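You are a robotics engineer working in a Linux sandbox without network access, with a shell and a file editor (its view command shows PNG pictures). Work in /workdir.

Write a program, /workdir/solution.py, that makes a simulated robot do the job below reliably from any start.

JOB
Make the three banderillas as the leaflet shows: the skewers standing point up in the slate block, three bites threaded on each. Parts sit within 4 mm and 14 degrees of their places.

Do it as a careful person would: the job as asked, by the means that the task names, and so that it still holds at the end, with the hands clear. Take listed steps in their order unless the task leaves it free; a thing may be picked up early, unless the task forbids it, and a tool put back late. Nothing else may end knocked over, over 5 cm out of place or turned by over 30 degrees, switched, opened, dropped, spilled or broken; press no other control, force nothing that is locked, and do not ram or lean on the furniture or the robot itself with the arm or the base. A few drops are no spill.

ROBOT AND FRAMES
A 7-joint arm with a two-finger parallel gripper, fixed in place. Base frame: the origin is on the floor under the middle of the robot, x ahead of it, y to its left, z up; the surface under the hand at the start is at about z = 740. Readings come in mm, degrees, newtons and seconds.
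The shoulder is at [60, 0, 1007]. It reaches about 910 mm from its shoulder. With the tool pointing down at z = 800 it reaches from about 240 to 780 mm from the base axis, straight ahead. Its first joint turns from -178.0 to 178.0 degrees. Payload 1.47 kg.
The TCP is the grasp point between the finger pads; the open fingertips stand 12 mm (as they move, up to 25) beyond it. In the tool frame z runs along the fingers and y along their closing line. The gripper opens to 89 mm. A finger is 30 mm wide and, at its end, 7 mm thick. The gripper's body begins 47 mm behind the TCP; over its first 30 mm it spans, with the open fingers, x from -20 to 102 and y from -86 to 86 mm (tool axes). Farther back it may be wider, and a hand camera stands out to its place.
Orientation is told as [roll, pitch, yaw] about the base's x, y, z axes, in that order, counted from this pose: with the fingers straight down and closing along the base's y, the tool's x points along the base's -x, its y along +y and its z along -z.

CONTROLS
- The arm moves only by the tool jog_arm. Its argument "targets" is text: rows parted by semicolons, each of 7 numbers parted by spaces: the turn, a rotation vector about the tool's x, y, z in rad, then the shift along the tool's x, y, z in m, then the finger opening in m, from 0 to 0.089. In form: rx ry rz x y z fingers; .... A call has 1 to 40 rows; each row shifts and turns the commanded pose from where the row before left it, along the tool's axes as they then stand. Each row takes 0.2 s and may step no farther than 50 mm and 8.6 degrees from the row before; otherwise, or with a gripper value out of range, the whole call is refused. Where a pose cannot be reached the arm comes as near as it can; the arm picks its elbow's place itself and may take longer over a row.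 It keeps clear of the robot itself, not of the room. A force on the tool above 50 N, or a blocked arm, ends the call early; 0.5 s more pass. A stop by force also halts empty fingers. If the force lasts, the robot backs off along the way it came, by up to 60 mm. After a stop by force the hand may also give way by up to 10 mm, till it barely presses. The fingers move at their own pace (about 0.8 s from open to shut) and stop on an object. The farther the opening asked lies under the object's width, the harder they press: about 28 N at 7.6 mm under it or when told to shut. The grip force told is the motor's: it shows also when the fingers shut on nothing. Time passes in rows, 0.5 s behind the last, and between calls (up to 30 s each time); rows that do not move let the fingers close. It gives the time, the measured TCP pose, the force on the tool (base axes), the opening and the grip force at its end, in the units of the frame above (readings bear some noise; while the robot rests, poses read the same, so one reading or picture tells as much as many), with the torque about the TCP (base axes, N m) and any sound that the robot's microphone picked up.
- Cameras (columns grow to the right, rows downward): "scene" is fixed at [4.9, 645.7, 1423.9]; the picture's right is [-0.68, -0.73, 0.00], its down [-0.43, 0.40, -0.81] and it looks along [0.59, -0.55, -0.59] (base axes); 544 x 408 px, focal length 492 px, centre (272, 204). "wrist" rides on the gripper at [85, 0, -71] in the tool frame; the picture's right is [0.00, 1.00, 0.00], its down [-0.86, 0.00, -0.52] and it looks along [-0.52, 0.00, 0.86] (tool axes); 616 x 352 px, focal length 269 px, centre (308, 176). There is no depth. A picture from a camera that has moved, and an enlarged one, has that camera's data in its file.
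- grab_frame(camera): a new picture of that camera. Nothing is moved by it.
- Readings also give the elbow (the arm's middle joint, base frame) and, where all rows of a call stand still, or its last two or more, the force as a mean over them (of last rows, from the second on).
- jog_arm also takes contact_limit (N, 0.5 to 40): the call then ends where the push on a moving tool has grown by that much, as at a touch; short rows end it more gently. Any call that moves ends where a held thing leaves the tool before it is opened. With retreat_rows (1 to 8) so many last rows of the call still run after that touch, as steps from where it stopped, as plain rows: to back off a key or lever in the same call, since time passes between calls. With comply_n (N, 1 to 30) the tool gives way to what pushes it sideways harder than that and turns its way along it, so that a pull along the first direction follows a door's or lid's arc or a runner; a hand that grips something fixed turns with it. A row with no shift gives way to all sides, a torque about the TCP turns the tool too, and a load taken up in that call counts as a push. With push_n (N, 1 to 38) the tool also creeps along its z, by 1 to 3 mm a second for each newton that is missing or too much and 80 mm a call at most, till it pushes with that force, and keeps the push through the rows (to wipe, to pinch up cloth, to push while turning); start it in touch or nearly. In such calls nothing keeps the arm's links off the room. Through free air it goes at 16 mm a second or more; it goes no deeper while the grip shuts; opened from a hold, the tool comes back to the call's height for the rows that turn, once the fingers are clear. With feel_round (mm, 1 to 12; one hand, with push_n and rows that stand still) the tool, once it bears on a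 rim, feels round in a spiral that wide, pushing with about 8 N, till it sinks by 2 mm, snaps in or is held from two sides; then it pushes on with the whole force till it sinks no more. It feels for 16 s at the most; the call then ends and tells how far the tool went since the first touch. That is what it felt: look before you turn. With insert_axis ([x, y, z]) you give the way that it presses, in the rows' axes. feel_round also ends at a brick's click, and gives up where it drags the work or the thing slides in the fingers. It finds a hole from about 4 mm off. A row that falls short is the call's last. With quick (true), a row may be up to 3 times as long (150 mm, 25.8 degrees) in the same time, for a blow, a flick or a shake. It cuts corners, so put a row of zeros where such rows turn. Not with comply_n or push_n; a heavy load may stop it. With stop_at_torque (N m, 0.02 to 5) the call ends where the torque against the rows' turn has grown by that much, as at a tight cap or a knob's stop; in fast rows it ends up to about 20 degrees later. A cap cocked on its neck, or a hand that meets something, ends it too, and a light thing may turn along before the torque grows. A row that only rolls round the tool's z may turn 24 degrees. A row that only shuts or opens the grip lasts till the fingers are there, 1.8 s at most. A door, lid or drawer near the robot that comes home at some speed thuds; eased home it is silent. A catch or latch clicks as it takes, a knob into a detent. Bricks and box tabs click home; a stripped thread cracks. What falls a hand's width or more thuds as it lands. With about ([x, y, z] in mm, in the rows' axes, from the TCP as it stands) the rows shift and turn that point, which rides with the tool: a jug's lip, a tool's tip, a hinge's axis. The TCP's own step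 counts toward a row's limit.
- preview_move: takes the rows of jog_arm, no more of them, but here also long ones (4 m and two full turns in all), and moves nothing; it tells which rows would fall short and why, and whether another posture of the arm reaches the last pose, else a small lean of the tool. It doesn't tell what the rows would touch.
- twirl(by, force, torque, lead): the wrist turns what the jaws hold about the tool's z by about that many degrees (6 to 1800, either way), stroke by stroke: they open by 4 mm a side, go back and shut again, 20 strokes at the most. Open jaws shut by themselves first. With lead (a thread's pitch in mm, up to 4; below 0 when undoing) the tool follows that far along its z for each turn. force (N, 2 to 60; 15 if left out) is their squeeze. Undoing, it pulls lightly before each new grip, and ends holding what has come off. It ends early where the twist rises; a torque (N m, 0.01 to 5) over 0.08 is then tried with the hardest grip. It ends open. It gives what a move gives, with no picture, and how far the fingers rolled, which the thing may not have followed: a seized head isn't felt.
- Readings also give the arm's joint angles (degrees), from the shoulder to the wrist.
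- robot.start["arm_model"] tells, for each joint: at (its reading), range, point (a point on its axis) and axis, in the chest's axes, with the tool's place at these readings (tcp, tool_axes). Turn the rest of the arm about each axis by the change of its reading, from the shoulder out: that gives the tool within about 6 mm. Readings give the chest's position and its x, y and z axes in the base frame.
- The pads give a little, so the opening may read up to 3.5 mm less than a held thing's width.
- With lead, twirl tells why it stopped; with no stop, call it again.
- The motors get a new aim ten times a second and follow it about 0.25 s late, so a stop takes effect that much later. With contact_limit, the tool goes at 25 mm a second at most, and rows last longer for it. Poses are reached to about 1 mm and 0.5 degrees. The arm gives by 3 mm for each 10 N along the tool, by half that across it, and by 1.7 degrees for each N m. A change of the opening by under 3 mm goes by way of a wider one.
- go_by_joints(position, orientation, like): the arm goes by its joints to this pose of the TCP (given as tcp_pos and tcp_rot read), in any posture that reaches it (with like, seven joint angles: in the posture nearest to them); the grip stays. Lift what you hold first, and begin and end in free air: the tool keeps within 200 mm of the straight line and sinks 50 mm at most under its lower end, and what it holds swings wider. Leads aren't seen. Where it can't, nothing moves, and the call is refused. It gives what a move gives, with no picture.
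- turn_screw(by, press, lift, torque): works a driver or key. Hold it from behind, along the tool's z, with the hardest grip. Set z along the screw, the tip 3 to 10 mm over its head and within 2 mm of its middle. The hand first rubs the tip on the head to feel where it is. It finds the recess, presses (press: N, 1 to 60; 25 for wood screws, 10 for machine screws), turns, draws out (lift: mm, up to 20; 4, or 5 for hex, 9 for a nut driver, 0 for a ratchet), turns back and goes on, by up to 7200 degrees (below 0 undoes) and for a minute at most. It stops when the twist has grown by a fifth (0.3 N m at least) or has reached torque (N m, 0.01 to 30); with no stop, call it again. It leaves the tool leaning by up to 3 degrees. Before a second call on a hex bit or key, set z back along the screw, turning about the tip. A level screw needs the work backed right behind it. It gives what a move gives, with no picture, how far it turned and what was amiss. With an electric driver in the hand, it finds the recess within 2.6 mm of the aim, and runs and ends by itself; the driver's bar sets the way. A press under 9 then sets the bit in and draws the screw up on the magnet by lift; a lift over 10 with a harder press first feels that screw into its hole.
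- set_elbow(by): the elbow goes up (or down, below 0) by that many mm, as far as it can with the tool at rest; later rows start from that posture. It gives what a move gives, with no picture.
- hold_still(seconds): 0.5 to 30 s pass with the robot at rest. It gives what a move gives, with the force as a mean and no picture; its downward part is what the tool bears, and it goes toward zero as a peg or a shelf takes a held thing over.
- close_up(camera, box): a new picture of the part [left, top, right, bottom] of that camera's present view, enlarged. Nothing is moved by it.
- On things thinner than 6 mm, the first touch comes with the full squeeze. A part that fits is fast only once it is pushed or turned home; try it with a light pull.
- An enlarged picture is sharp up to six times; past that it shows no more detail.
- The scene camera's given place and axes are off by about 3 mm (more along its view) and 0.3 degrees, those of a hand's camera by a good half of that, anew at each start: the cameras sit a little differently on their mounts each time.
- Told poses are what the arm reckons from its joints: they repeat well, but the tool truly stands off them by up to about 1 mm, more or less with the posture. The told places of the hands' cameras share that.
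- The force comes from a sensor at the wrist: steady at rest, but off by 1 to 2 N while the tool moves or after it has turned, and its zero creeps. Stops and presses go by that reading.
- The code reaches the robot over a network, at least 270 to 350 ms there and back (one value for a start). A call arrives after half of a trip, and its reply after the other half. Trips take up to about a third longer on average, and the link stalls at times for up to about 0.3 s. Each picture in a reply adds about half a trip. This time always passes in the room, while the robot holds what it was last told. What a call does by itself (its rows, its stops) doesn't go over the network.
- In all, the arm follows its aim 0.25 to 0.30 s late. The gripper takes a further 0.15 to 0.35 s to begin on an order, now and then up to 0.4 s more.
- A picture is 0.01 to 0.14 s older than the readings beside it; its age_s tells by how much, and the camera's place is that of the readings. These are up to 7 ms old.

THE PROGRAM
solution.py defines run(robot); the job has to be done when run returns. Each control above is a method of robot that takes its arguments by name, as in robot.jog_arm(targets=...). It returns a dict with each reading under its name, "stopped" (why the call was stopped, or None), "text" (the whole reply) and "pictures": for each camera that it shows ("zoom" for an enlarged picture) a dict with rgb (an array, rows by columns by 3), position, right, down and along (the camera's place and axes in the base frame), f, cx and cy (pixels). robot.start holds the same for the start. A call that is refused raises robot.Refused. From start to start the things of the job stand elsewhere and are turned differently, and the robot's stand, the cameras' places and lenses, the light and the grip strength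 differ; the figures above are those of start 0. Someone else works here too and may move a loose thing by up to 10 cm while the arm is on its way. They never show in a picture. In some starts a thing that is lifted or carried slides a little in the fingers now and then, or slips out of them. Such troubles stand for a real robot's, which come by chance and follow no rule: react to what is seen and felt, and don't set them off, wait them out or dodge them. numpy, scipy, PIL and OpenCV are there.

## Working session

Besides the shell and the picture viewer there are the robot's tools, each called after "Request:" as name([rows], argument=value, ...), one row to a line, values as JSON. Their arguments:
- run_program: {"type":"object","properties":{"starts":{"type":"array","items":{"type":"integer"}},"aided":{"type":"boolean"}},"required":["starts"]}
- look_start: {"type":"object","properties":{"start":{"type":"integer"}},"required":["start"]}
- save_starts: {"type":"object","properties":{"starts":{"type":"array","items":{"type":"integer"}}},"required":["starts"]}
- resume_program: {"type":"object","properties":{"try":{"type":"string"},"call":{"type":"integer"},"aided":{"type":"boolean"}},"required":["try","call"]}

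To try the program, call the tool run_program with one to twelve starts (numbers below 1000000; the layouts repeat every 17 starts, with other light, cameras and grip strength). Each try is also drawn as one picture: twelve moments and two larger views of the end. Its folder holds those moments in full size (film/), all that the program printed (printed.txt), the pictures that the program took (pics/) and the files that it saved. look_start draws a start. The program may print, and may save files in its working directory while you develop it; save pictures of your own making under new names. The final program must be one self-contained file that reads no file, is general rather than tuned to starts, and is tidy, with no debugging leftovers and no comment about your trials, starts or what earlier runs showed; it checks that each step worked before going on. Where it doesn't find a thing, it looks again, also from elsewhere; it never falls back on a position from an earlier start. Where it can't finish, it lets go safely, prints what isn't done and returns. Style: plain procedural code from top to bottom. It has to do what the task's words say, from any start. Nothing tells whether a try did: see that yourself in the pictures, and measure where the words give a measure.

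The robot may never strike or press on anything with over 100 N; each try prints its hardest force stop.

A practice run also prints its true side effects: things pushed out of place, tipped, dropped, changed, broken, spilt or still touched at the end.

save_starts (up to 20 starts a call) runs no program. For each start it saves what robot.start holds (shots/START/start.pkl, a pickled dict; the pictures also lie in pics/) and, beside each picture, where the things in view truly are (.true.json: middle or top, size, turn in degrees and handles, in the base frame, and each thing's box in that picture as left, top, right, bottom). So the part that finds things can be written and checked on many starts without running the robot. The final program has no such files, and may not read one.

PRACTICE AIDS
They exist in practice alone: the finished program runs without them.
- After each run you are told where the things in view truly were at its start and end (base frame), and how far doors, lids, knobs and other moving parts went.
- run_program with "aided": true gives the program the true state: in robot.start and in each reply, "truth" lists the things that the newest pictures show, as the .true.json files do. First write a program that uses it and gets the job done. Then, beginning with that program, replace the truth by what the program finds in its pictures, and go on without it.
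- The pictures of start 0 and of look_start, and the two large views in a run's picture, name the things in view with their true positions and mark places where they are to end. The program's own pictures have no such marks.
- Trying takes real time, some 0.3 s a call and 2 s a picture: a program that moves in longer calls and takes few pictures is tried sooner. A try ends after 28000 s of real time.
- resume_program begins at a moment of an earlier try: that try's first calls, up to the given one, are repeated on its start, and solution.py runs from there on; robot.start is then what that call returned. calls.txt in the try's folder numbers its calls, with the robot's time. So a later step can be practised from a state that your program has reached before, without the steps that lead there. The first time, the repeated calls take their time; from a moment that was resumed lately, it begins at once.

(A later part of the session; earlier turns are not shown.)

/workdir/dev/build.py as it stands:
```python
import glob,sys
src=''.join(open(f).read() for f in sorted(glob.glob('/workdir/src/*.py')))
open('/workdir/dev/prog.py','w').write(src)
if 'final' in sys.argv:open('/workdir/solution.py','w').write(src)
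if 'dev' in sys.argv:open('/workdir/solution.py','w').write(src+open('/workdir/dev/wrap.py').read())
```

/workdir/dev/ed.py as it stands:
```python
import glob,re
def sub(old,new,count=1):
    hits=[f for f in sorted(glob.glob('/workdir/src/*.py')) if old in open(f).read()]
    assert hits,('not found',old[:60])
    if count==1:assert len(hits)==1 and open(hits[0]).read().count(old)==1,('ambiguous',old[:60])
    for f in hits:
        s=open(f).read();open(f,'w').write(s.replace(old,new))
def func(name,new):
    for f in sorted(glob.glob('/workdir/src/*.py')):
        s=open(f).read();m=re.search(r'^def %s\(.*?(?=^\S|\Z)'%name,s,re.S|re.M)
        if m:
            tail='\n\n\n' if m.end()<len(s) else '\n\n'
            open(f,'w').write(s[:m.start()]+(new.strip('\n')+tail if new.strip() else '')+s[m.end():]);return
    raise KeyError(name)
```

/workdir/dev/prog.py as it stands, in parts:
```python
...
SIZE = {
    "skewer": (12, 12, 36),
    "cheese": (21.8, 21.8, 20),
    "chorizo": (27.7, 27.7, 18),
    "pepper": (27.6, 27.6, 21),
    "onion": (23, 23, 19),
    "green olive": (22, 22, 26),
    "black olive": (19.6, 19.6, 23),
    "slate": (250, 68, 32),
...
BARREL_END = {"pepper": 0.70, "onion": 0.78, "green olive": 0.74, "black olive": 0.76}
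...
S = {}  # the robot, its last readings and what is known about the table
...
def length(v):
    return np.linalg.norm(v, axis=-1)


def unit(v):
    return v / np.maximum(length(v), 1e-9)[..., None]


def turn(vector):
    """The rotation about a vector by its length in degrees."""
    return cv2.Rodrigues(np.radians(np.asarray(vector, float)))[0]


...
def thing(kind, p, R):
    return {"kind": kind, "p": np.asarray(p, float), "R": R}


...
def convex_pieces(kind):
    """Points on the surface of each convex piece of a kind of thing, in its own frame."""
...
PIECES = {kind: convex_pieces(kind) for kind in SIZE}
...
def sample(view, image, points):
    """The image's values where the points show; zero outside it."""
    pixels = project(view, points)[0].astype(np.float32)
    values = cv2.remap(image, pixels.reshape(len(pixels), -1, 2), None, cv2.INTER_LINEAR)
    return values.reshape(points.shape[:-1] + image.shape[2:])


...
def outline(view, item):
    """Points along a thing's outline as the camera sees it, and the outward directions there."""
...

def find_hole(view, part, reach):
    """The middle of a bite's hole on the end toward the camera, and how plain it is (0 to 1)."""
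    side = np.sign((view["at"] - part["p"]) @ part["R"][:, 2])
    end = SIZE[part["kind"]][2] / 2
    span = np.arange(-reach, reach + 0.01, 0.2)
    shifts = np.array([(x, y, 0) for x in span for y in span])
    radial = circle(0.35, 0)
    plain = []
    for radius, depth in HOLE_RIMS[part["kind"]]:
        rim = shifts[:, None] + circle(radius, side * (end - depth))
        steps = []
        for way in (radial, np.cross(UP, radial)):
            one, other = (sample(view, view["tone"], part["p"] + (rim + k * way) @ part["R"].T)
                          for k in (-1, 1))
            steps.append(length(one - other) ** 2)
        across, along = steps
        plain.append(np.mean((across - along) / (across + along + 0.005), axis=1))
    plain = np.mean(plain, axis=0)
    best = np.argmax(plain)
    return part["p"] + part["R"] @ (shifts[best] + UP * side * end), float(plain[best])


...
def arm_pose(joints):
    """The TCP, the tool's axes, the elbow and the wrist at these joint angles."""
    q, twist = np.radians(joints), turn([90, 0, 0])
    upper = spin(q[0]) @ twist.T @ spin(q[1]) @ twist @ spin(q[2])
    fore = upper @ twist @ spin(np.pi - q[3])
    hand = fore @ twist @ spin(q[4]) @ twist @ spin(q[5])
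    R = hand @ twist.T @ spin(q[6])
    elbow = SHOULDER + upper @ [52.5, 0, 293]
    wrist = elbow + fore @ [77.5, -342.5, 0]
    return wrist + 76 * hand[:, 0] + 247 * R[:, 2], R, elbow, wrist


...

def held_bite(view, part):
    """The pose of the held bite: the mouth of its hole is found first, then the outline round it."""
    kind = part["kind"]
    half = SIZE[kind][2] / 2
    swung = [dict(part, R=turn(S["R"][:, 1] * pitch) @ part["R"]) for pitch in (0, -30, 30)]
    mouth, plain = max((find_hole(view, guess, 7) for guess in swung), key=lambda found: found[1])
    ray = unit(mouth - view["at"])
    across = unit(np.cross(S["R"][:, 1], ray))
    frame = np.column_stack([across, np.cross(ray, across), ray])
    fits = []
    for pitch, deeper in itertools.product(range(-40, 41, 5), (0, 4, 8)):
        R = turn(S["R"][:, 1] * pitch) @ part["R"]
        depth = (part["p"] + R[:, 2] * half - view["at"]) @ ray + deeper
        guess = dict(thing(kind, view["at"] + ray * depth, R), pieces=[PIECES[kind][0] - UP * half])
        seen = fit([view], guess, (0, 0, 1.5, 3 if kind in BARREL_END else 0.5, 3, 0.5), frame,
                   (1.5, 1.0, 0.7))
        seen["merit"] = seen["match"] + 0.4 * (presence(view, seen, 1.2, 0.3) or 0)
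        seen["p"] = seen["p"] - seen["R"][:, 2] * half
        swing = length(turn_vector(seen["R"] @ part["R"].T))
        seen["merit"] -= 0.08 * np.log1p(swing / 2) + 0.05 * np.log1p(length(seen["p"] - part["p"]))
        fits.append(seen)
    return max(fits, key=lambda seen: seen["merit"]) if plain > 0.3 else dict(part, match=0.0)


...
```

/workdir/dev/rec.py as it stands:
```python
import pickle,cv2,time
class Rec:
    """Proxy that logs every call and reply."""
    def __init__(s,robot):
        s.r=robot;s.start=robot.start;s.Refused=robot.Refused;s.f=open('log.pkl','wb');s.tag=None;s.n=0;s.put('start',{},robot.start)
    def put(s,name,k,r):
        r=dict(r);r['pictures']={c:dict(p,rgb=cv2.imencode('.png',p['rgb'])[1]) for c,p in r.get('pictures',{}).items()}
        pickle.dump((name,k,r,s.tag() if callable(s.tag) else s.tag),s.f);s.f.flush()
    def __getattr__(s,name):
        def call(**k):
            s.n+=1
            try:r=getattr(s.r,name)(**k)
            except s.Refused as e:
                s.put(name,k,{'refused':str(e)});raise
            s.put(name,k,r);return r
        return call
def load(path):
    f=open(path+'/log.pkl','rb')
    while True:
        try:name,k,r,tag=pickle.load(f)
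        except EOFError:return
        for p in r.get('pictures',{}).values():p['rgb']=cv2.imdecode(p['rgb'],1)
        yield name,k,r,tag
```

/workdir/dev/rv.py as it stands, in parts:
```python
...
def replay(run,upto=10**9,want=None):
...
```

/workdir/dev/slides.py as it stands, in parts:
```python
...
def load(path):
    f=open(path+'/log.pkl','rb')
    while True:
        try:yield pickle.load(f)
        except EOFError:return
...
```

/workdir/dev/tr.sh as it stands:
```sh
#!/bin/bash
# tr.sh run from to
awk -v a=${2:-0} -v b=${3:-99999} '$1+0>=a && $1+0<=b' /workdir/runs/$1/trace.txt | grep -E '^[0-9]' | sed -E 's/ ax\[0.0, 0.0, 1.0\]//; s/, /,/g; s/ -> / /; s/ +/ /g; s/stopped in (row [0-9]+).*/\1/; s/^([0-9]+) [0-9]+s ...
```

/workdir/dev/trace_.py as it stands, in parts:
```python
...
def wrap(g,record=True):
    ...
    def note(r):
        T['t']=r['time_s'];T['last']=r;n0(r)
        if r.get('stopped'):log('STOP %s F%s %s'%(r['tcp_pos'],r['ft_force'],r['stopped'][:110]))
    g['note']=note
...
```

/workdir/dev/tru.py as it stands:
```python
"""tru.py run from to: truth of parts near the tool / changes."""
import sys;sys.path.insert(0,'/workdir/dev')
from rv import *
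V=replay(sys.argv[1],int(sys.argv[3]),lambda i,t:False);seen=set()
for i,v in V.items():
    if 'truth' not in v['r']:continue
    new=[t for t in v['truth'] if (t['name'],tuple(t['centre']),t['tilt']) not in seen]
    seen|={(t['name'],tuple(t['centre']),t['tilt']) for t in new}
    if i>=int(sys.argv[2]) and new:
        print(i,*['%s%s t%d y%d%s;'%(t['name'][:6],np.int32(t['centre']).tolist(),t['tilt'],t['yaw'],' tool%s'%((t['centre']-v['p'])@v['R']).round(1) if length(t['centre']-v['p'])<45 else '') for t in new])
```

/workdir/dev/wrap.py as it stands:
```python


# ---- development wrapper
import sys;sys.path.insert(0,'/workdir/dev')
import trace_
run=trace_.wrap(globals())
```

View /workdir/pics/a.png

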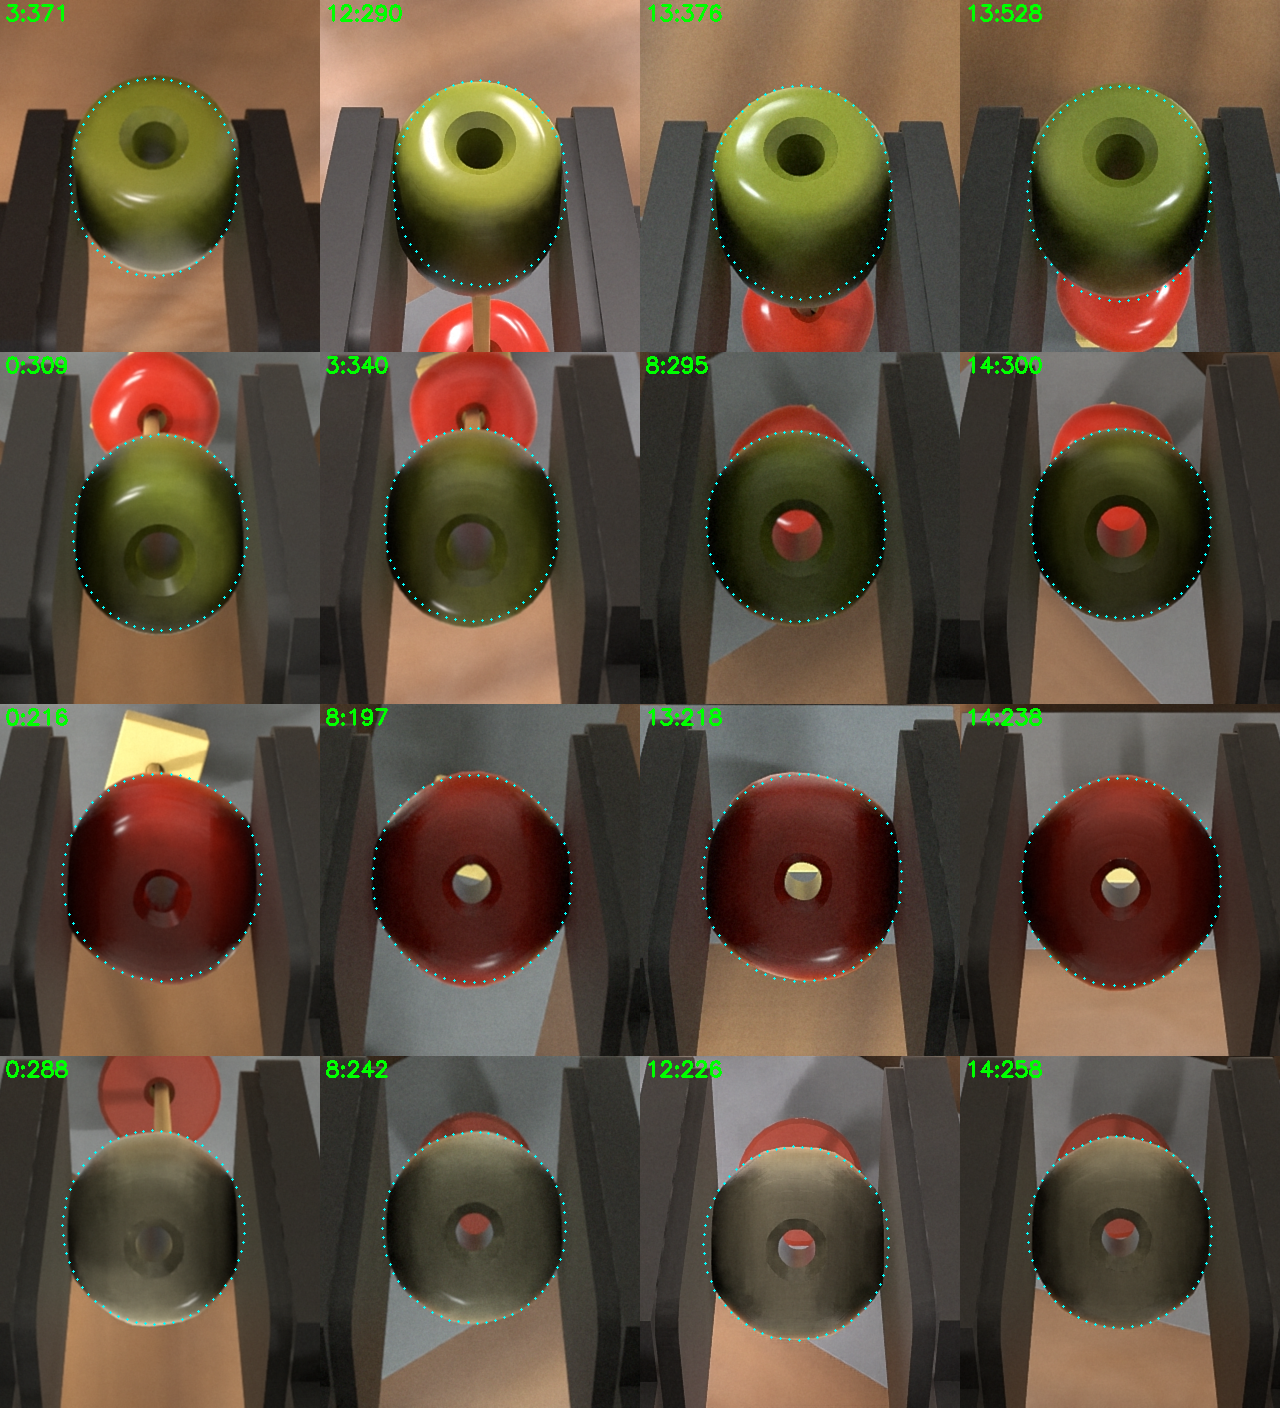

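```bash
cd /workdir && cat > dev/q3.py <<'E'
import sys;sys.path.insert(0,'/workdir/dev')
import held2,prog
from held2 import *
P=dict(w=.25,eps=.05,tol=.3,kp=.04,kd=.03,lat=1)
for a in sys.argv[1:]:
    if '=' in a:P[a.split('=')[0]]=float(a.split('=')[1])
def sharpness(view,item):
    points,normals=outline(view,item)
    offsets=np.arange(-8,9)*P['w']/2
    lines=points[:,None]+offsets[:,None]*normals[:,None]
    tone=sample(view,view['tone'],lines);free=(sample(view,view['free'],lines)>.99)[:,4:-4].all(1)
    d=tone[:,2:]-tone[:,:-2]
    e=length(d[:,3:-3]-(d[:,:-6]+d[:,6:])/2);e=np.minimum(e,length(d[:,3:-3]))
    e=e*np.exp(np.minimum(tone[:,4:-4,2],0)*.6)
    s=e**2/(e**2+P['eps']**2)*np.exp(-.5*(offsets[4:-4]/P['tol'])**2)
    return s.max(1)[free].sum()/max(free.sum(),20)
def held_bite(view,part):
    kind=part['kind'];half=SIZE[kind][2]/2
    swung=[dict(part,R=turn(S["R"][:,1]*pitch)@part["R"]) for pitch in (0,-30,30)]
    mouth,plain=max((find_hole(view,g,7) for g in swung),key=lambda f:f[1])
    fits=[]
    for pitch in range(-40,41,2):
        R=turn(S["R"][:,1]*pitch)@part["R"]
        m,pl=find_hole(view,thing(kind,mouth-R[:,2]*half,R),1.0)
        ray=unit(m-view['at'])
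        for deeper in range(-6,9,2):
            depth=(part["p"]+R[:,2]*half-view["at"])@ray+deeper
            s=thing(kind,view['at']+ray*depth-R[:,2]*half,R)
            s['match']=sharpness(view,s)
            s['merit']=s['match']+P['lat']*pl*.3-P['kp']*np.log1p(abs(pitch)/3)-P['kd']*np.log1p(length(s['p']-part['p']))
            fits.append(s)
    return max(fits,key=lambda s:s['merit'])
prog.held_bite=held_bite
if __name__=='__main__':
    src=open('/workdir/dev/held2.py').read().split("if __name__=='__main__':\n")[1]
    import textwrap;exec(textwrap.dedent(src),held2.__dict__)
E
time python dev/q3.py
```

```text
mode 0
  black olive  up0 n11 bottom mean [3.  0.1 3.4] sd [0.4 0.3 1.9] max [3.8 0.6 5.4] ang [ 1.1 -0. ] [3. 0.] [4. 0.] m0.84
  black olive  up1 n 7 bottom mean [-0.6  0.1  4.8] sd [0.5 0.2 1. ] max [1.4 0.4 6.2] ang [-0.6 -0. ] [0.9 0. ] [2. 0.] m0.85
  cheese       up0 n 1 bottom mean [-0.3 -0.8 -2.6] sd [0. 0. 0.] max [0.3 0.8 2.6] ang [-0.  0.] [0. 0.] [0. 0.] m0.89
  cheese       up1 n14 bottom mean [ 0.5 -0.2 -0.1] sd [0.8 0.5 1.4] max [2.  1.1 2.2] ang [-0.7  0. ] [1. 0.] [2. 0.] m0.81
  chorizo      up0 n 1 bottom mean [ 0.6  1.  -0.6] sd [0. 0. 0.] max [0.6 1.  0.6] ang [ 0. -0.] [0. 0.] [0. 0.] m0.97
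  chorizo      up1 n 8 bottom mean [ 0.3 -0.5  1.1] sd [0.7 0.3 0.8] max [1.3 0.9 2.7] ang [-0.7  0. ] [1. 0.] [2. 0.] m0.86
  green olive  up0 n19 bottom mean [ 1.4 -0.2  2.5] sd [0.7 0.8 1.1] max [2.6 1.7 4.3] ang [1.5 0. ] [2.7 0. ] [6. 0.] m0.72
  green olive  up1 n12 bottom mean [0.1 0.  2.6] sd [0.5 0.4 1.2] max [1.2 0.7 4.7] ang [-0.8 -0. ] [1.3 0. ] [4. 0.] m0.89
  onion        up1 n 7 bottom mean [ 0.4 -0.2 -0.6] sd [0.6 0.3 0.6] max [1.6 1.  1.9] ang [-0. -0.] [0. 0.] [0. 0.] m0.83
  pepper       up1 n16 bottom mean [ 0.3 -0.3  0.9] sd [0.5 0.6 0.7] max [1.1 1.6 2.2] ang [-0.6  0. ] [0.9 0. ] [2. 0.] m0.80
mode 1
  black olive  up0 n11 bottom mean [2.8 0.1 2.2] sd [0.7 0.3 1.9] max [3.7 0.6 4.1] ang [ 0.2 -0. ] [2.2 0. ] [4. 0.] m0.76
  black olive  up1 n 7 bottom mean [-0.6  0.1  5.1] sd [0.5 0.2 1.1] max [1.5 0.4 6.3] ang [-0.9 -0. ] [1. 0.] [2. 0.] m0.87
  cheese       up0 n 1 bottom mean [-0.3 -0.8 -1.3] sd [0. 0. 0.] max [0.3 0.8 1.3] ang [2. 0.] [0. 0.] [2. 0.] m0.90
  cheese       up1 n14 bottom mean [ 0.7 -0.2  0.1] sd [0.8 0.5 1.6] max [2.1 1.1 3.4] ang [-1.7  0. ] [1.7 0. ] [6. 0.] m0.78
  chorizo      up0 n 1 bottom mean [0.6 1.  0. ] sd [0. 0. 0.] max [0.6 1.  0. ] ang [ 2. -0.] [0. 0.] [2. 0.] m0.99
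  chorizo      up1 n 8 bottom mean [ 0.3 -0.5  0.6] sd [0.6 0.3 0.6] max [1.4 0.9 1.4] ang [-0.2  0. ] [0.7 0. ] [2. 0.] m0.90
  green olive  up0 n19 bottom mean [ 1.2 -0.2  2.1] sd [1.1 0.8 1.7] max [3.2 1.7 4.7] ang [1.4 0. ] [2.6 0. ] [6. 0.] m0.72
  green olive  up1 n12 bottom mean [-0.1  0.1  2.6] sd [0.5 0.4 0.9] max [1.1 0.9 4.5] ang [-0.3 -0. ] [0.7 0. ] [2. 0.] m0.84
  onion        up1 n 7 bottom mean [ 0.3 -0.2 -0.4] sd [0.6 0.4 0.6] max [1.5 1.  1.3] ang [-0. -0.] [0. 0.] [0. 0.] m0.83
  pepper       up1 n16 bottom mean [ 0.  -0.3  1.3] sd [0.6 0.7 1.1] max [1.3 1.6 3.1] ang [-0.2 -0. ] [0.7 0. ] [2. 0.] m0.82
mode 2
  black olive  up0 n11 bottom mean [2.8 0.1 2.3] sd [0.6 0.3 1.3] max [3.5 0.6 4.2] ang [0.4 0. ] [2.4 0. ] [4. 0.] m0.83
  black olive  up1 n 7 bottom mean [-0.5  0.1  4.1] sd [0.4 0.2 0.9] max [1.2 0.4 5.2] ang [-0.3 -0. ] [0.7 0. ] [2. 0.] m0.71
  cheese       up0 n 1 bottom mean [-0.5 -0.8 -1.6] sd [0. 0. 0.] max [0.5 0.8 1.6] ang [2. 0.] [0. 0.] [2. 0.] m0.90
  cheese       up1 n14 bottom mean [ 1.5 -0.1 -0.4] sd [1.7 0.5 1.7] max [5.2 0.9 5.1] ang [-3.3  0. ] [5.3 0. ] [16.  0.] m0.82
  chorizo      up0 n 1 bottom mean [ 0.1  1.  -1.2] sd [0. 0. 0.] max [0.1 1.  1.2] ang [ 0. -0.] [0. 0.] [0. 0.] m0.95
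  chorizo      up1 n 8 bottom mean [ 1.5 -0.5  0.4] sd [2.  0.3 1.5] max [6.2 0.9 2.9] ang [-4.4 -0. ] [6.3 0. ] [20.  0.] m0.89
  green olive  up0 n19 bottom mean [ 1.1 -0.2  2.3] sd [0.8 0.8 2.1] max [2.5 1.7 5.1] ang [1.7 0. ] [2.8 0. ] [6. 0.] m0.68
  green olive  up1 n12 bottom mean [0.1 0.  2.4] sd [0.4 0.4 1.1] max [1.  0.8 4.6] ang [-0.8  0. ] [1. 0.] [2. 0.] m0.87
  onion        up1 n 7 bottom mean [ 0.4 -0.3  0.1] sd [0.6 0.4 0.8] max [1.5 1.  1.7] ang [-0.9  0. ] [1. 0.] [2. 0.] m0.83
  pepper       up1 n16 bottom mean [ 0.3 -0.3  1.4] sd [0.5 0.6 1. ] max [1.2 1.6 2.8] ang [-1.2 -0. ] [1. 0.] [2. 0.] m0.84
real	0m46.936s
user	1m19.770s
sys	0m8.591s
```

```bash
cd /workdir && python - <<'E'
import json,glob,collections
d=collections.defaultdict(set)
for f in glob.glob('shots/*/pics/*.true.json'):
    J=json.load(open(f));J=J if isinstance(J,list) else J.get('things',J)
    for t in J:d[t['name']].add(tuple(t['size']))
for k,v in d.items():print(k,list(v)[:5])
E
cat >> dev/q3.py <<'E'
E
python - <<'E'
s=open('/workdir/dev/q3.py').read()
s=s.replace("def sharpness","SIZE['black olive']=(P.get('b',20.3),)*2+(23,);SIZE['green olive']=(P.get('g',22.4),)*2+(26,);BARREL_END['black olive']=P.get('be',.76);BARREL_END['green olive']=P.get('ge',.74)\nfor k in('black olive','green olive'):PIECES[k]=convex_pieces(k)\ndef sharpness")
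open('/workdir/dev/q3.py','w').write(s)
E
python dev/q3.py | grep -E "mode|olive"
```

```text
slate block [(250.0, 68.0, 32.0)]
skewer [(12.0, 12.0, 124.0)]
cheese cube [(22.0, 22.0, 20.0)]
cherry pepper [(28.0, 28.0, 21.0)]
green olive [(22.0, 22.0, 26.0)]
chorizo piece [(28.0, 28.0, 18.0)]
cocktail onion [(23.0, 23.0, 19.0)]
black olive [(20.0, 20.0, 23.0)]
small board [(190.0, 130.0, 10.0)]
mode 0
  black olive  up0 n11 bottom mean [1.8 0.1 0. ] sd [0.3 0.3 0.8] max [2.1 0.6 1.3] ang [ 0. -0.] [2.8 0. ] [4. 0.] m0.86
  black olive  up1 n 7 bottom mean [0.1 0.1 1.1] sd [0.3 0.2 0.9] max [0.7 0.4 2.4] ang [-0.6 -0. ] [0.9 0. ] [2. 0.] m0.82
  green olive  up0 n19 bottom mean [ 0.5 -0.2  0.7] sd [0.7 0.8 1. ] max [1.7 1.7 2.5] ang [1.2 0. ] [2.8 0. ] [6. 0.] m0.72
  green olive  up1 n12 bottom mean [0.4 0.1 0.6] sd [0.4 0.4 0.9] max [1.2 0.8 2.5] ang [-0.5 -0. ] [1.2 0. ] [4. 0.] m0.87
mode 1
  black olive  up0 n11 bottom mean [1.7 0.1 0.5] sd [0.3 0.3 0.8] max [2.2 0.6 1.7] ang [ 0.5 -0. ] [2.4 0. ] [4. 0.] m0.84
  black olive  up1 n 7 bottom mean [0.1 0.2 1.2] sd [0.3 0.1 0.6] max [0.7 0.3 2.1] ang [-0.6 -0. ] [0.9 0. ] [2. 0.] m0.86
  green olive  up0 n19 bottom mean [ 0.7 -0.2  1.1] sd [0.9 0.8 1.2] max [2.3 1.7 2.9] ang [1.4 0. ] [2.8 0. ] [6. 0.] m0.73
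  green olive  up1 n12 bottom mean [0.3 0.1 0.8] sd [0.4 0.4 0.9] max [1.1 0.9 2.5] ang [-0.3 -0. ] [0.7 0. ] [2. 0.] m0.84
mode 2
  black olive  up0 n11 bottom mean [1.8 0.1 0.4] sd [0.3 0.3 1.3] max [2.4 0.6 2.1] ang [ 0.4 -0. ] [3.4 0. ] [4. 0.] m0.86
  black olive  up1 n 7 bottom mean [0.1 0.1 1. ] sd [0.5 0.2 1.3] max [0.9 0.4 3.2] ang [-0.6 -0. ] [0.9 0. ] [2. 0.] m0.83
  green olive  up0 n19 bottom mean [ 0.8 -0.2  1.3] sd [0.8 0.8 1.2] max [2.4 1.7 3.3] ang [1.3 0. ] [2.8 0. ] [6. 0.] m0.75
  green olive  up1 n12 bottom mean [0.5 0.  0.6] sd [0.5 0.4 1.1] max [1.6 0.8 2.7] ang [-0.8  0. ] [1. 0.] [2. 0.] m0.87
```

View /workdir/pics/a.png

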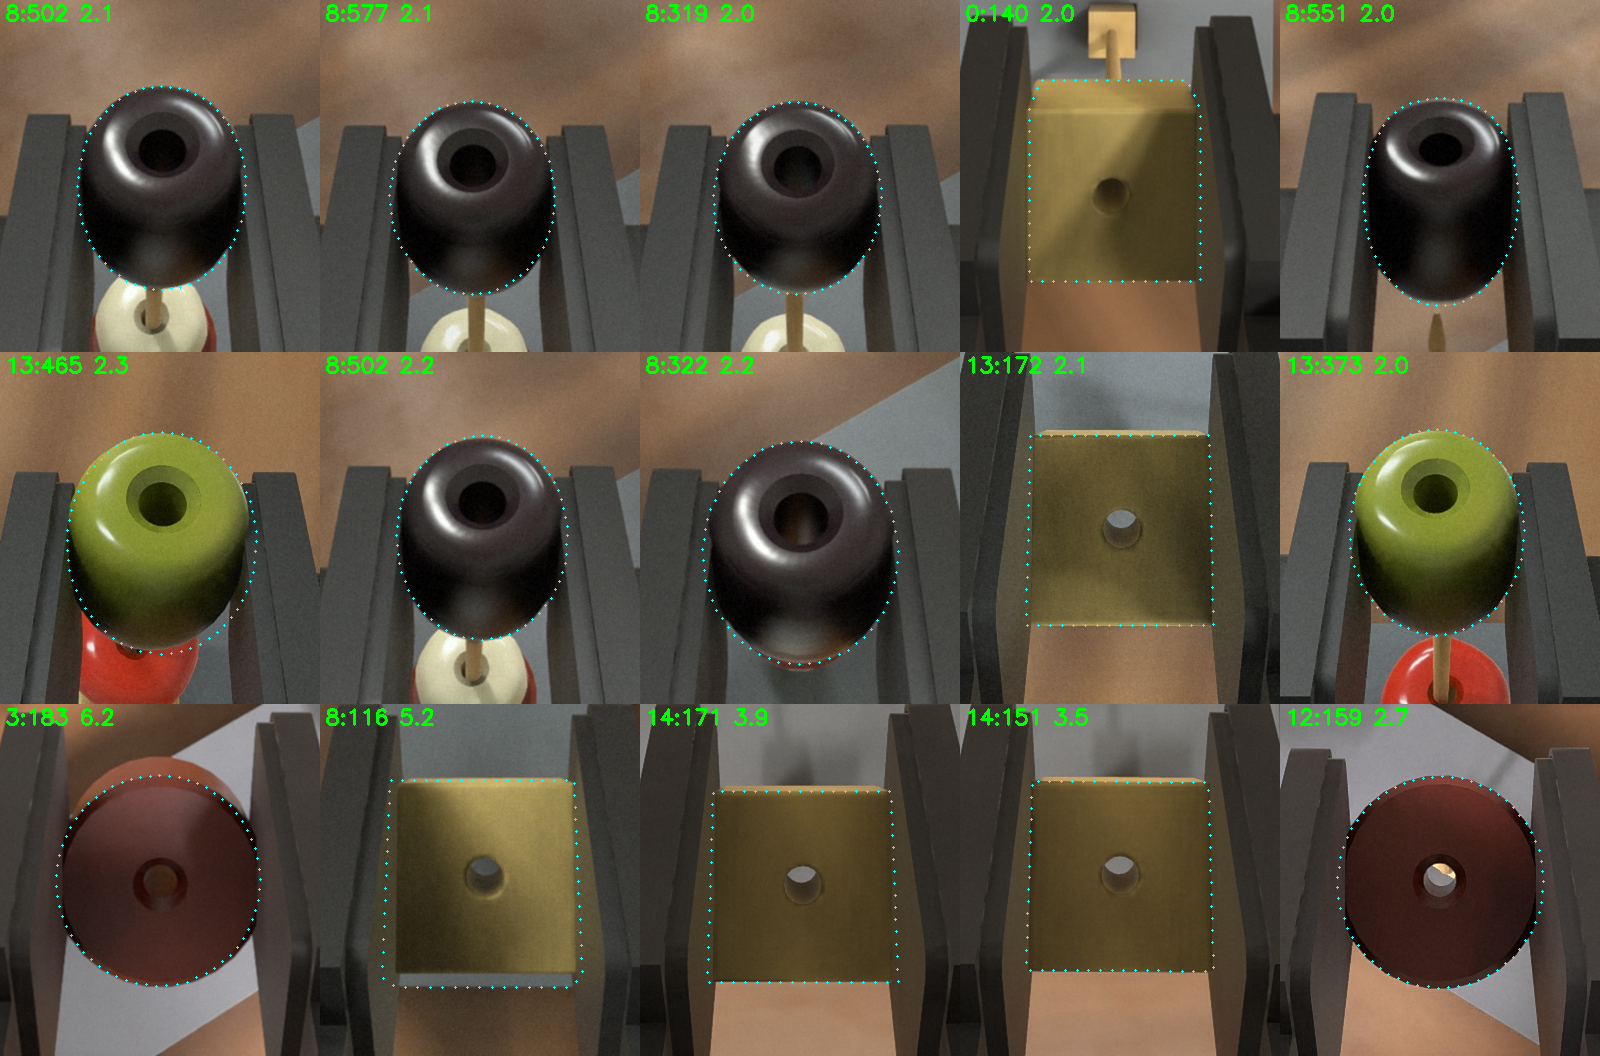

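```bash
cd /workdir && python - <<'E'
import sys;sys.path.insert(0,'dev')
from ed import *
sub('"green olive": (22, 22, 26)','"green olive": (22.4, 22.4, 26)')
sub('"black olive": (19.6, 19.6, 23)','"black olive": (20.3, 20.3, 23)')
sub('''def find_hole(view''','''def sharpness(view, item):
    """From 0 to 1: how much of a thing's outline lies on sharp edges, whatever their colours."""
    points, normals = outline(view, item)
    offsets = np.linspace(-1, 1, 17)
    lines = points[:, None] + offsets[:, None] * normals[:, None]
    tone = sample(view, view["tone"], lines)
    free = (sample(view, view["free"], lines[:, 4:-4]) > 0.99).all(1)
    slope = tone[:, 2:] - tone[:, :-2]
    here, beside = slope[:, 3:-3], (slope[:, :-6] + slope[:, 6:]) / 2
    step = np.minimum(length(here), length(here - beside))
    step *= np.exp(0.6 * np.minimum(tone[:, 4:-4, 2], 0))
    sharp = step ** 2 / (step ** 2 + 0.05 ** 2) * np.exp(-0.5 * (offsets[4:-4] / 0.3) ** 2)
    return float(sharp.max(1)[free].sum() / max(free.sum(), 20))


def find_hole(view''')
func('held_bite','''
def held_bite(view, part):
    """The pose of the held bite: the mouth of its hole is found first, then the outline round it."""
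    kind, half, closing = part["kind"], SIZE[part["kind"]][2] / 2, S["R"][:, 1]
    swung = [dict(part, R=turn(closing * pitch) @ part["R"]) for pitch in (0, -30, 30)]
    mouth, plain = max((find_hole(view, guess, 8) for guess in swung), key=lambda found: found[1])
    rolls = range(-9, 10, 3) if kind in BARREL_END else (0,)
    guesses = []
    for pitch in range(-40, 41, 2):
        pitched = turn(closing * pitch) @ part["R"]
        middle, fitting = find_hole(view, thing(kind, mouth - pitched[:, 2] * half, pitched), 1)
        ray = unit(middle - view["at"])
        for roll, deeper in itertools.product(rolls, range(-6, 9, 2)):
            R = turn(np.cross(closing, pitched[:, 2]) * roll) @ pitched
            depth = (part["p"] + R[:, 2] * half - view["at"]) @ ray + deeper
            guess = thing(kind, view["at"] + ray * depth - R[:, 2] * half, R)
            guess["match"] = sharpness(view, guess)
            guess["merit"] = (guess["match"] + 0.3 * fitting - 0.04 * np.log1p(np.hypot(pitch, roll) / 3)
                              - 0.03 * np.log1p(length(guess["p"] - part["p"])))
            guesses.append(guess)
    return max(guesses, key=lambda guess: guess["merit"]) if plain > 0.3 else dict(part, match=0.0)
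''')
E
python dev/build.py && time python dev/held2.py
```

```text
mode 0
  black olive  up0 n11 bottom mean [1.8 0.2 0. ] sd [0.3 0.3 0.8] max [2.1 0.8 1.3] ang [ 0.  -0.3] [2.8 0.9] [4. 3.] m0.86
  black olive  up1 n 7 bottom mean [0.1 0.1 1.1] sd [0.3 0.2 0.9] max [0.7 0.4 2.4] ang [-0.6 -0. ] [0.9 0. ] [2. 0.] m0.82
  cheese       up0 n 1 bottom mean [-0.3 -0.8 -2.6] sd [0. 0. 0.] max [0.3 0.8 2.6] ang [-0.  0.] [0. 0.] [0. 0.] m0.89
  cheese       up1 n14 bottom mean [ 0.5 -0.2 -0.1] sd [0.8 0.5 1.4] max [2.  1.1 2.2] ang [-0.7  0. ] [1. 0.] [2. 0.] m0.81
  chorizo      up0 n 1 bottom mean [ 0.6  1.  -0.6] sd [0. 0. 0.] max [0.6 1.  0.6] ang [ 0. -0.] [0. 0.] [0. 0.] m0.97
  chorizo      up1 n 8 bottom mean [ 0.3 -0.5  1.1] sd [0.7 0.3 0.8] max [1.3 0.9 2.7] ang [-0.7  0. ] [1. 0.] [2. 0.] m0.86
  green olive  up0 n19 bottom mean [ 0.5 -0.4  0.7] sd [0.8 0.8 1.2] max [1.8 2.  2.7] ang [1.2 0.3] [2.7 1.7] [6. 3.] m0.84
  green olive  up1 n12 bottom mean [0.4 0.1 0.6] sd [0.4 0.4 0.9] max [1.2 0.8 2.5] ang [-0.5 -0. ] [1.2 0. ] [4. 0.] m0.87
  onion        up1 n 7 bottom mean [ 0.4 -0.2 -0.6] sd [0.6 0.3 0.6] max [1.6 1.  1.9] ang [-0. -0.] [0. 0.] [0. 0.] m0.83
  pepper       up1 n16 bottom mean [ 0.3 -0.3  0.9] sd [0.5 0.6 0.7] max [1.1 1.6 2.2] ang [-0.6  0. ] [0.9 0. ] [2. 0.] m0.80
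mode 1
  black olive  up0 n11 bottom mean [ 2.  -0.   0.6] sd [0.6 0.5 0.9] max [3.8 0.8 2.1] ang [0.2 0.3] [2.5 1.5] [4. 3.] m0.84
  black olive  up1 n 7 bottom mean [0.1 0.2 1.2] sd [0.3 0.1 0.6] max [0.7 0.3 2.1] ang [-0.6 -0. ] [0.9 0. ] [2. 0.] m0.86
  cheese       up0 n 1 bottom mean [-0.3 -0.8 -1.3] sd [0. 0. 0.] max [0.3 0.8 1.3] ang [2. 0.] [0. 0.] [2. 0.] m0.90
  cheese       up1 n14 bottom mean [ 0.7 -0.2  0.1] sd [0.8 0.5 1.6] max [2.1 1.1 3.4] ang [-1.7  0. ] [1.7 0. ] [6. 0.] m0.78
  chorizo      up0 n 1 bottom mean [0.6 1.  0. ] sd [0. 0. 0.] max [0.6 1.  0. ] ang [ 2. -0.] [0. 0.] [2. 0.] m0.99
  chorizo      up1 n 8 bottom mean [ 0.3 -0.5  0.6] sd [0.6 0.3 0.6] max [1.4 0.9 1.4] ang [-0.2  0. ] [0.7 0. ] [2. 0.] m0.90
  green olive  up0 n19 bottom mean [ 0.6 -0.5  0.9] sd [0.8 0.9 1.3] max [2.  2.  2.9] ang [1.5 0.5] [2.9 2. ] [6. 6.] m0.86
  green olive  up1 n12 bottom mean [0.3 0.1 0.8] sd [0.4 0.4 0.9] max [1.1 0.9 2.5] ang [-0.3 -0. ] [0.7 0. ] [2. 0.] m0.84
  onion        up1 n 7 bottom mean [ 0.3 -0.2 -0.4] sd [0.6 0.4 0.6] max [1.5 1.  1.3] ang [-0. -0.] [0. 0.] [0. 0.] m0.83
  pepper       up1 n16 bottom mean [ 0.  -0.3  1.3] sd [0.6 0.7 1.1] max [1.3 1.6 3.1] ang [-0.2 -0. ] [0.7 0. ] [2. 0.] m0.82
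mode 2
  black olive  up0 n11 bottom mean [ 1.7 -0.   0.3] sd [0.3 0.4 1.3] max [2.4 0.9 2.1] ang [0.4 0.3] [3.4 0.9] [4. 3.] m0.86
  black olive  up1 n 7 bottom mean [0.1 0.1 1. ] sd [0.5 0.2 1.3] max [0.9 0.4 3.2] ang [-0.6 -0. ] [0.9 0. ] [2. 0.] m0.83
  cheese       up0 n 1 bottom mean [-0.5 -0.8 -1.6] sd [0. 0. 0.] max [0.5 0.8 1.6] ang [2. 0.] [0. 0.] [2. 0.] m0.90
  cheese       up1 n14 bottom mean [ 1.6 -0.1 -0.4] sd [1.6 0.5 1.7] max [5.2 0.9 5.1] ang [-3.4  0. ] [5.3 0. ] [16.  0.] m0.82
  chorizo      up0 n 1 bottom mean [ 0.1  1.  -1.2] sd [0. 0. 0.] max [0.1 1.  1.2] ang [ 0. -0.] [0. 0.] [0. 0.] m0.95
  chorizo      up1 n 8 bottom mean [ 1.5 -0.5  0.4] sd [2.  0.3 1.5] max [6.2 0.9 2.9] ang [-4.4 -0. ] [6.3 0. ] [20.  0.] m0.89
  green olive  up0 n19 bottom mean [ 0.7 -0.5  1.3] sd [0.8 0.9 1.1] max [2.4 2.  3.3] ang [1.5 0.5] [3. 2.] [6. 6.] m0.83
  green olive  up1 n12 bottom mean [0.5 0.  0.6] sd [0.5 0.4 1.1] max [1.6 0.8 2.7] ang [-0.8  0. ] [1. 0.] [2. 0.] m0.87
  onion        up1 n 7 bottom mean [ 0.4 -0.3  0.1] sd [0.6 0.4 0.8] max [1.5 1.  1.7] ang [-0.9  0. ] [1. 0.] [2. 0.] m0.83
  pepper       up1 n16 bottom mean [ 0.3 -0.3  1.4] sd [0.5 0.6 1. ] max [1.2 1.6 2.8] ang [-1.2 -0. ] [1. 0.] [2. 0.] m0.84
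real	3m6.431s
user	5m15.274s
sys	0m17.293s
```

```bash
cd /workdir && dev/tr.sh 023_start14 25 150 | grep -v "plan_seat" | cut -c1-150; python dev/tru.py 023_start14 0 400 | grep slate | cut -c1-200
```

```text
25 loose +che(660,400) oni(450,470) ske(690,560L) - zooms 3
28 loose +gre(340,320) - zooms 1
28 hole_order [1,2,0] 
28 hole_order [0,2,1] 
28 hole_order [0,2,1] 
28 hole_order [0,2,1] 
31 look_closely True skewer[689.7,-0.4,746.0] ax[0.26,-0.97,0.0] yaw-75 ma0.91 me0.94
31 plan_pick {cost=1.46 p=[694.5,-18.5,770.0] R=(y104 t25 r0) above=[-9,51,-1,68,24,74,56] opening=26.00 direct=True} 
34 fit skewer[690.3,0.9,746.0] ax[0.26,-0.97,0.0] yaw-74 ma0.74 me0.94 
36 lower True err[-0.2,0.4,0.3] F[0.0,-0.1,0.0]
38 pick True w12.0
39 travel True q[91,47,-26,125,92,-46,-12] plan[65,43,0,125,82,-63,-13]
41 measure_held True skewer[-7.1,0.1,29.0] ax[0.9,-0.0,-0.43] yaw0 w12.0 {m=0.79 n=1 c=0.79}
41 update_slate True slate[490.4,281.1,755.6] yaw78 ma0.79
42 lower True err[0.2,0.7,0.4] F[0.2,-0.3,0.4]
43 lower True err[0.1,0.6,0.7] F[0.1,-0.1,-0.4]
43 lower_onto_seat True 
46 seen_seated skewer[490.3,281.2,769.9] yaw78 ma0.73 hi0.36 as0.00 
47 release_at_seat True 
47 add_part[0,1] True 
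48 travel True q[30,17,-27,112,16,28,-11] plan[5,15,0,112,0,27,0]
49 take_posture True [5,15,0,112,0,27,0]
51 look_closely True skewer[752.8,58.7,746.0] ax[0.3,-0.95,0.0] yaw-72 ma0.92 me0.94
51 plan_pick {cost=2.80 p=[758.9,40.9,770.0] R=(y92 t25 r0) above=[-4,63,-1,48,27,74,74] opening=34.04 direct=True} 
54 fit skewer[753.4,60.2,746.0] ax[0.3,-0.95,0.0] yaw-72 ma0.82 me0.94 
56 lower True err[-0.1,-0.1,-0.2] F[0.2,-0.1,0.0]
58 pick True w12.0
59 travel True q[130,89,-72,126,48,16,56] plan[76,53,-9,101,98,-57,-30]
61 measure_held True skewer[-8.8,0.1,29.1] ax[0.91,-0.01,-0.43] yaw0 w12.0 {m=0.79 n=1 c=0.79}
61 update_slate True slate[490.0,280.4,755.7] yaw78 ma0.95
62 lower True err[0.4,0.2,-1.5] F[0.2,0.3,-0.5]
63 lower True err[0.3,-0.1,-0.5] F[0.6,0.3,0.2]
63 lower_onto_seat True 
66 seen_seated skewer[505.2,359.4,769.6] yaw78 ma0.74 hi-0.09 as0.00 
67 release_at_seat True 
67 add_part[0,2] True 
68 travel True q[73,67,-72,58,71,64,-25] plan[41,47,0,63,0,44,0]
71 take_posture True [39,-30,0,139,-1,47,0]
71 unwind None 
74 look_closely True skewer[692.3,562.4,746.0] ax[0.16,-0.99,0.0] yaw-80 ma0.92 me0.94
74 plan_pick {cost=9.76 p=[683.3,552.8,773.0] R=(y-110 t-50 r16) above=[45,66,0,61,58,3,-73] opening=43.32 direct=False} 
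75 travel True q[34,66,13,67,1,-4,-29] plan[45,66,0,61,58,3,-73]
77 fit skewer[692.7,562.7,746.0] ax[0.16,-0.99,0.0] yaw-81 ma0.85 me0.94 
78 pick False w42.9
78 add_part[0,0] False 
79 travel False q[43,48,-3,62,4,45,-2] plan[42,47,0,62,0,45,0]
82 take_posture True [40,-30,0,139,0,47,0]
82 unwind None 
85 look_closely True skewer[692.3,562.4,746.0] ax[0.16,-0.99,0.0] yaw-80 ma0.90 me0.94
85 plan_pick {cost=11.26 p=[683.4,552.7,773.0] R=(y-110 t-50 r16) above=[45,66,0,61,58,3,-73] opening=43.32 direct=False} 
86 travel True q[33,66,14,67,1,-3,-30] plan[45,66,0,61,58,3,-73]
88 fit skewer[692.8,562.6,746.0] ax[0.16,-0.99,0.0] yaw-80 ma0.84 me0.94 
89 pick False w42.9
89 add_part[0,0] False 
90 travel False q[44,48,-4,62,4,45,-2] plan[42,47,0,62,0,45,0]
93 take_posture True [40,-31,0,139,0,46,0]
93 unwind None 
96 look_closely True skewer[692.5,562.5,746.0] ax[0.16,-0.99,0.0] yaw-80 ma0.92 me0.94
96 plan_pick {cost=12.76 p=[683.5,552.8,773.0] R=(y-110 t-50 r16) above=[45,66,0,60,58,3,-73] opening=43.32 direct=False} 
97 travel True q[34,66,13,67,1,-3,-29] plan[45,66,0,60,58,3,-73]
99 fit skewer[692.8,562.7,746.0] ax[0.16,-0.99,0.0] yaw-80 ma0.84 me0.94 
101 lower True err[0.4,-0.4,-0.3] F[-0.2,0.1,-0.2]
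103 pick True w12.5
105 measure_held True skewer[-10.9,1.3,31.7] ax[-0.39,0.21,-0.9] yaw-169 w12.5 {m=0.39 n=60 c=0.39}
105 plan_parking {p=[358.3,426.0,775.5] R=(y-170 t-67 r27) above=[80,37,-1,112,-72,76,137]} 
106 travel True q[131,61,-59,116,-26,45,112] plan[80,37,-1,112,-72,76,137]
107 lower True err[-0.2,0.4,-0.1] F[0.7,-0.1,0.9]
109 park None 
109 add_part[0,0] False 
110 travel True q[96,-21,-45,146,-33,25,24] plan[52,-15,0,148,0,21,0]
111 take_posture True [51,-15,1,148,1,21,-1]
117 loose + - zooms 5
118 look_closely True skewer[381.4,411.4,746.0] ax[-0.99,0.16,0.0] yaw170 ma0.89 me0.85
118 plan_pick {cost=1.70 p=[362.8,414.5,770.0] R=(y-9 t25 r0) above=[58,18,2,124,-43,36,-75] opening=26.00 direct=True} 
121 fit skewer[381.7,412.4,746.0] ax[-0.99,0.17,0.0] yaw170 ma0.83 me0.85 
123 lower True err[-0.6,0.3,0.7] F[0.1,-0.1,0.2]
125 pick True w12.0
126 travel True q[97,44,-33,146,76,-44,11] plan[60,37,1,144,72,-66,1]
128 measure_held True skewer[-7.1,-0.0,29.5] ax[0.9,0.0,-0.43] yaw0 w12.0 {m=0.81 n=1 c=0.81}
128 update_slate True slate[479.5,282.2,755.9] yaw83 ma0.95
129 travel True q[96,42,-33,152,65,-47,18] plan[60,35,0,149,65,-66,4]
131 measure_held True skewer[-7.7,-0.1,29.2] ax[0.9,0.0,-0.43] yaw0 w12.0 {m=0.81 n=1 c=0.81}
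131 update_slate True slate[479.5,282.0,755.8] yaw83 ma0.95
132 lower True err[0.3,0.1,-0.1] F[0.1,0.0,0.1]
133 lower True err[-0.4,-0.1,-0.3] F[-0.1,0.0,0.0]
133 lower_onto_seat True 
136 seen_seated skewer[470.1,201.9,769.8] yaw83 ma0.70 hi0.05 as0.00 
137 release_at_seat True 
137 add_part[0,0] True 
141 look_closely True cheese[643.2,329.6,750.0] yaw35 ma0.87 me1.40
141 plan_pick {cost=1.09 p=[640.1,334.0,769.8] R=(y125 t-40 r0) above=[42,55,1,67,-43,70,116] opening=35.80 direct=True} 
142 travel True q[55,56,-22,68,-24,64,108] plan[42,55,1,67,-43,70,116]
144 fit cheese[643.3,330.5,750.0] yaw35 ma0.96 me1.40 
146 lower True err[-0.4,0.6,0.1] F[-0.1,-0.1,0.1]
148 pick True w22.1
0 slate [491, 281, 756] t0 y-101; skewer[700, 520, 746] t90 y99; cheese[660, 398, 750] t0 y-79; cherry[606, 170, 750] t0 y-124; green [335, 318, 753] t0 y-7; skewer[766, 18, 746] t90 y108; choriz[680,
101 slate [490, 281, 759] t5 y-101; skewer[494, 357, 816] t12 y-11; skewer[485, 282, 817] t5 y-12;
102 slate [489, 281, 759] t5 y-101; skewer[672, 528, 747] t90 y-33 tool[-37.5  -0.2  -4.5]; skewer[493, 357, 817] t12 y-11; skewer[484, 282, 817] t6 y-12;
103 slate [480, 282, 756] t0 y-96; skewer[672, 528, 786] t90 y-34 tool[-37.1   0.   -4.5]; skewer[490, 362, 814] t0 y-6; skewer[480, 282, 814] t0 y-7;
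```

```bash
cd /workdir && cat > dev/q4.py <<'E'
import sys;sys.path.insert(0,'/workdir/dev')
from rv import *
V=replay('023_start14',104,lambda i,t:False)
for i in (68,75,78,79,97,100,101,102):
    v=V[i];r=v['r'];q=np.array(r['joint angles']);p,R,e,w=arm_pose(q)
    print(i,v['n'],r['tcp_pos'],q,r['ft_force'],r['stopped'],r['text'][:150].replace('\n',' | '))
    for tip in ([505,359,876],[490,281,876]):
        tip=np.array(tip,float);sp=np.linspace(e,w,50);print('    tip in tool',((tip-v['p'])@v['R']).round(),'forearm',length(sp-tip).min().round(),'wrist',w.round(),'elbow',e.round())
E
python dev/q4.py; ls runs/023_start14 runs/023_start14/film; grep -n "^ *\(78\|101\)\b" runs/023_start14/calls.txt | cut -c1-300
```

```text
68 jog_arm [640.2, 513.0, 940.6] [ 72.9  66.6 -71.5  58.3  71.2  63.8 -24.9] [-0.7, 0.8, -0.5] None time_s: 123.2 | tcp_pos: [640.2, 513.0, 940.6] | tcp_rot: [0.0, 26.0, -138.7] | ft_force: [-0.7, 0.8, -0.5] | torque: [-0.1, -0.13, -0.08] | width: 22.1 | finger_
    tip in tool [-211.   26.  -31.] forearm 262.0 wrist [ 491.  425. 1133.] elbow [ 189.  249. 1108.]
    tip in tool [-267.   75.  -59.] forearm 280.0 wrist [ 491.  425. 1133.] elbow [ 189.  249. 1108.]
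75 jog_arm [684.3, 553.3, 816.5] [ 33.6  65.8  12.9  67.1   1.   -3.5 -29.3] [-0.1, -0.3, -1.2] None time_s: 138.1 | tcp_pos: [684.3, 553.3, 816.5] | tcp_rot: [16.4, 50.2, -110.8] | ft_force: [-0.1, -0.3, -1.2] | torque: [0.13, -0.11, 0.02] | width: 42.9 | finger
    tip in tool [-111.  -31. -245.] forearm 46.0 wrist [509. 389. 911.] elbow [ 294.  169. 1080.]
    tip in tool [-161.   -1. -299.] forearm 96.0 wrist [509. 389. 911.] elbow [ 294.  169. 1080.]
78 jog_arm [687.5, 555.7, 819.0] [ 33.7  66.8  13.1  65.6   0.9  -3.8 -29.4] [-0.1, -0.8, -1.0] None time_s: 140.4 | tcp_pos: [687.5, 555.7, 819.0] | tcp_rot: [17.1, 50.9, -110.3] | ft_force: [-0.1, -0.8, -1.0] | torque: [0.16, -0.09, 0.06] | width: 42.9 | finger
    tip in tool [-112.  -31. -248.] forearm 45.0 wrist [511. 391. 908.] elbow [ 294.  170. 1075.]
    tip in tool [-161.   -1. -303.] forearm 96.0 wrist [511. 391. 908.] elbow [ 294.  170. 1075.]
79 jog_arm [638.2, 514.6, 927.8] [43.2 48.1 -2.9 61.9  3.7 45.3 -2.1] [-0.8, 0.8, 0.4] None time_s: 142.5 | tcp_pos: [638.2, 514.6, 927.8] | tcp_rot: [-0.5, 24.8, -138.2] | ft_force: [-0.8, 0.8, 0.4] | torque: [-0.12, -0.09, -0.07] | width: 43.2 | finger
    tip in tool [-206.   27.  -38.] forearm 247.0 wrist [ 509.  400. 1120.] elbow [ 246.  171. 1164.]
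    tip in tool [-263.   75.  -65.] forearm 265.0 wrist [ 509.  400. 1120.] elbow [ 246.  171. 1164.]
97 jog_arm [683.4, 552.0, 811.9] [ 33.5  66.   13.   67.3   1.   -3.3 -28.9] [-0.3, -0.6, -1.0] None time_s: 174.5 | tcp_pos: [683.4, 552.0, 811.9] | tcp_rot: [15.6, 49.8, -111.6] | ft_force: [-0.3, -0.6, -1.0] | torque: [0.15, -0.1, 0.03] | width: 42.9 | finger_
    tip in tool [-109.  -30. -246.] forearm 43.0 wrist [508. 388. 908.] elbow [ 294.  169. 1079.]
    tip in tool [-160.    0. -299.] forearm 94.0 wrist [508. 388. 908.] elbow [ 294.  169. 1079.]
100 jog_arm [684.3, 553.3, 806.7] [ 33.   67.2  14.   66.2   0.4  -3.5 -29.7] [-0.2, -0.6, -0.9] None time_s: 176.8 | tcp_pos: [684.3, 553.3, 806.7] | tcp_rot: [15.9, 50.1, -110.9] | ft_force: [-0.2, -0.6, -0.9] | torque: [0.13, -0.09, 0.04] | width: 42.9 | finger
    tip in tool [-104.  -31. -251.] forearm 39.0 wrist [510. 389. 902.] elbow [ 296.  169. 1074.]
    tip in tool [-154.   -1. -305.] forearm 91.0 wrist [510. 389. 902.] elbow [ 296.  169. 1074.]
101 jog_arm [684.2, 552.7, 772.7] [ 33.   72.2  14.5  62.9  -0.3  -5.  -30.3] [-0.2, 0.1, -0.2] None time_s: 179.7 | tcp_pos: [684.2, 552.7, 772.7] | tcp_rot: [15.7, 50.0, -111.1] | ft_force: [-0.2, 0.1, -0.2] | torque: [0.0, -0.04, -0.02] | width: 42.9 | finger_
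    tip in tool [ -78.  -25. -271.] forearm 18.0 wrist [510. 388. 868.] elbow [ 300.  171. 1048.]
    tip in tool [-129.    5. -325.] forearm 72.0 wrist [510. 388. 868.] elbow [ 300.  171. 1048.]
102 jog_arm [683.1, 553.0, 773.1] [ 33.   72.   14.5  63.3  -0.2  -5.4 -30.2] [0.3, 0.4, 0.7] None time_s: 181.8 | tcp_pos: [683.1, 553.0, 773.1] | tcp_rot: [15.8, 50.2, -111.0] | ft_force: [0.3, 0.4, 0.7] | mean force: [0.14, 0.33, 0.57] | torque: [0.02, -0.
    tip in tool [ -78.  -24. -271.] forearm 19.0 wrist [509. 388. 868.] elbow [ 300.  171. 1049.]
    tip in tool [-128.    6. -325.] forearm 73.0 wrist [509. 388. 868.] elbow [ 300.  171. 1049.]
runs/023_start14:
calls.txt
film
film.png
log.pkl
pics
printed.txt
solution.py
trace.txt

runs/023_start14/film:
00_0s.png
01_24s.png
02_46s.png
03_84s.png
04_123s.png
05_156s.png
06_195s.png
07_244s.png
08_306s.png
09_406s.png
10_501s.png
11_614s.png
78:78 140.4 s jog_arm
101:101 179.7 s jog_arm
```

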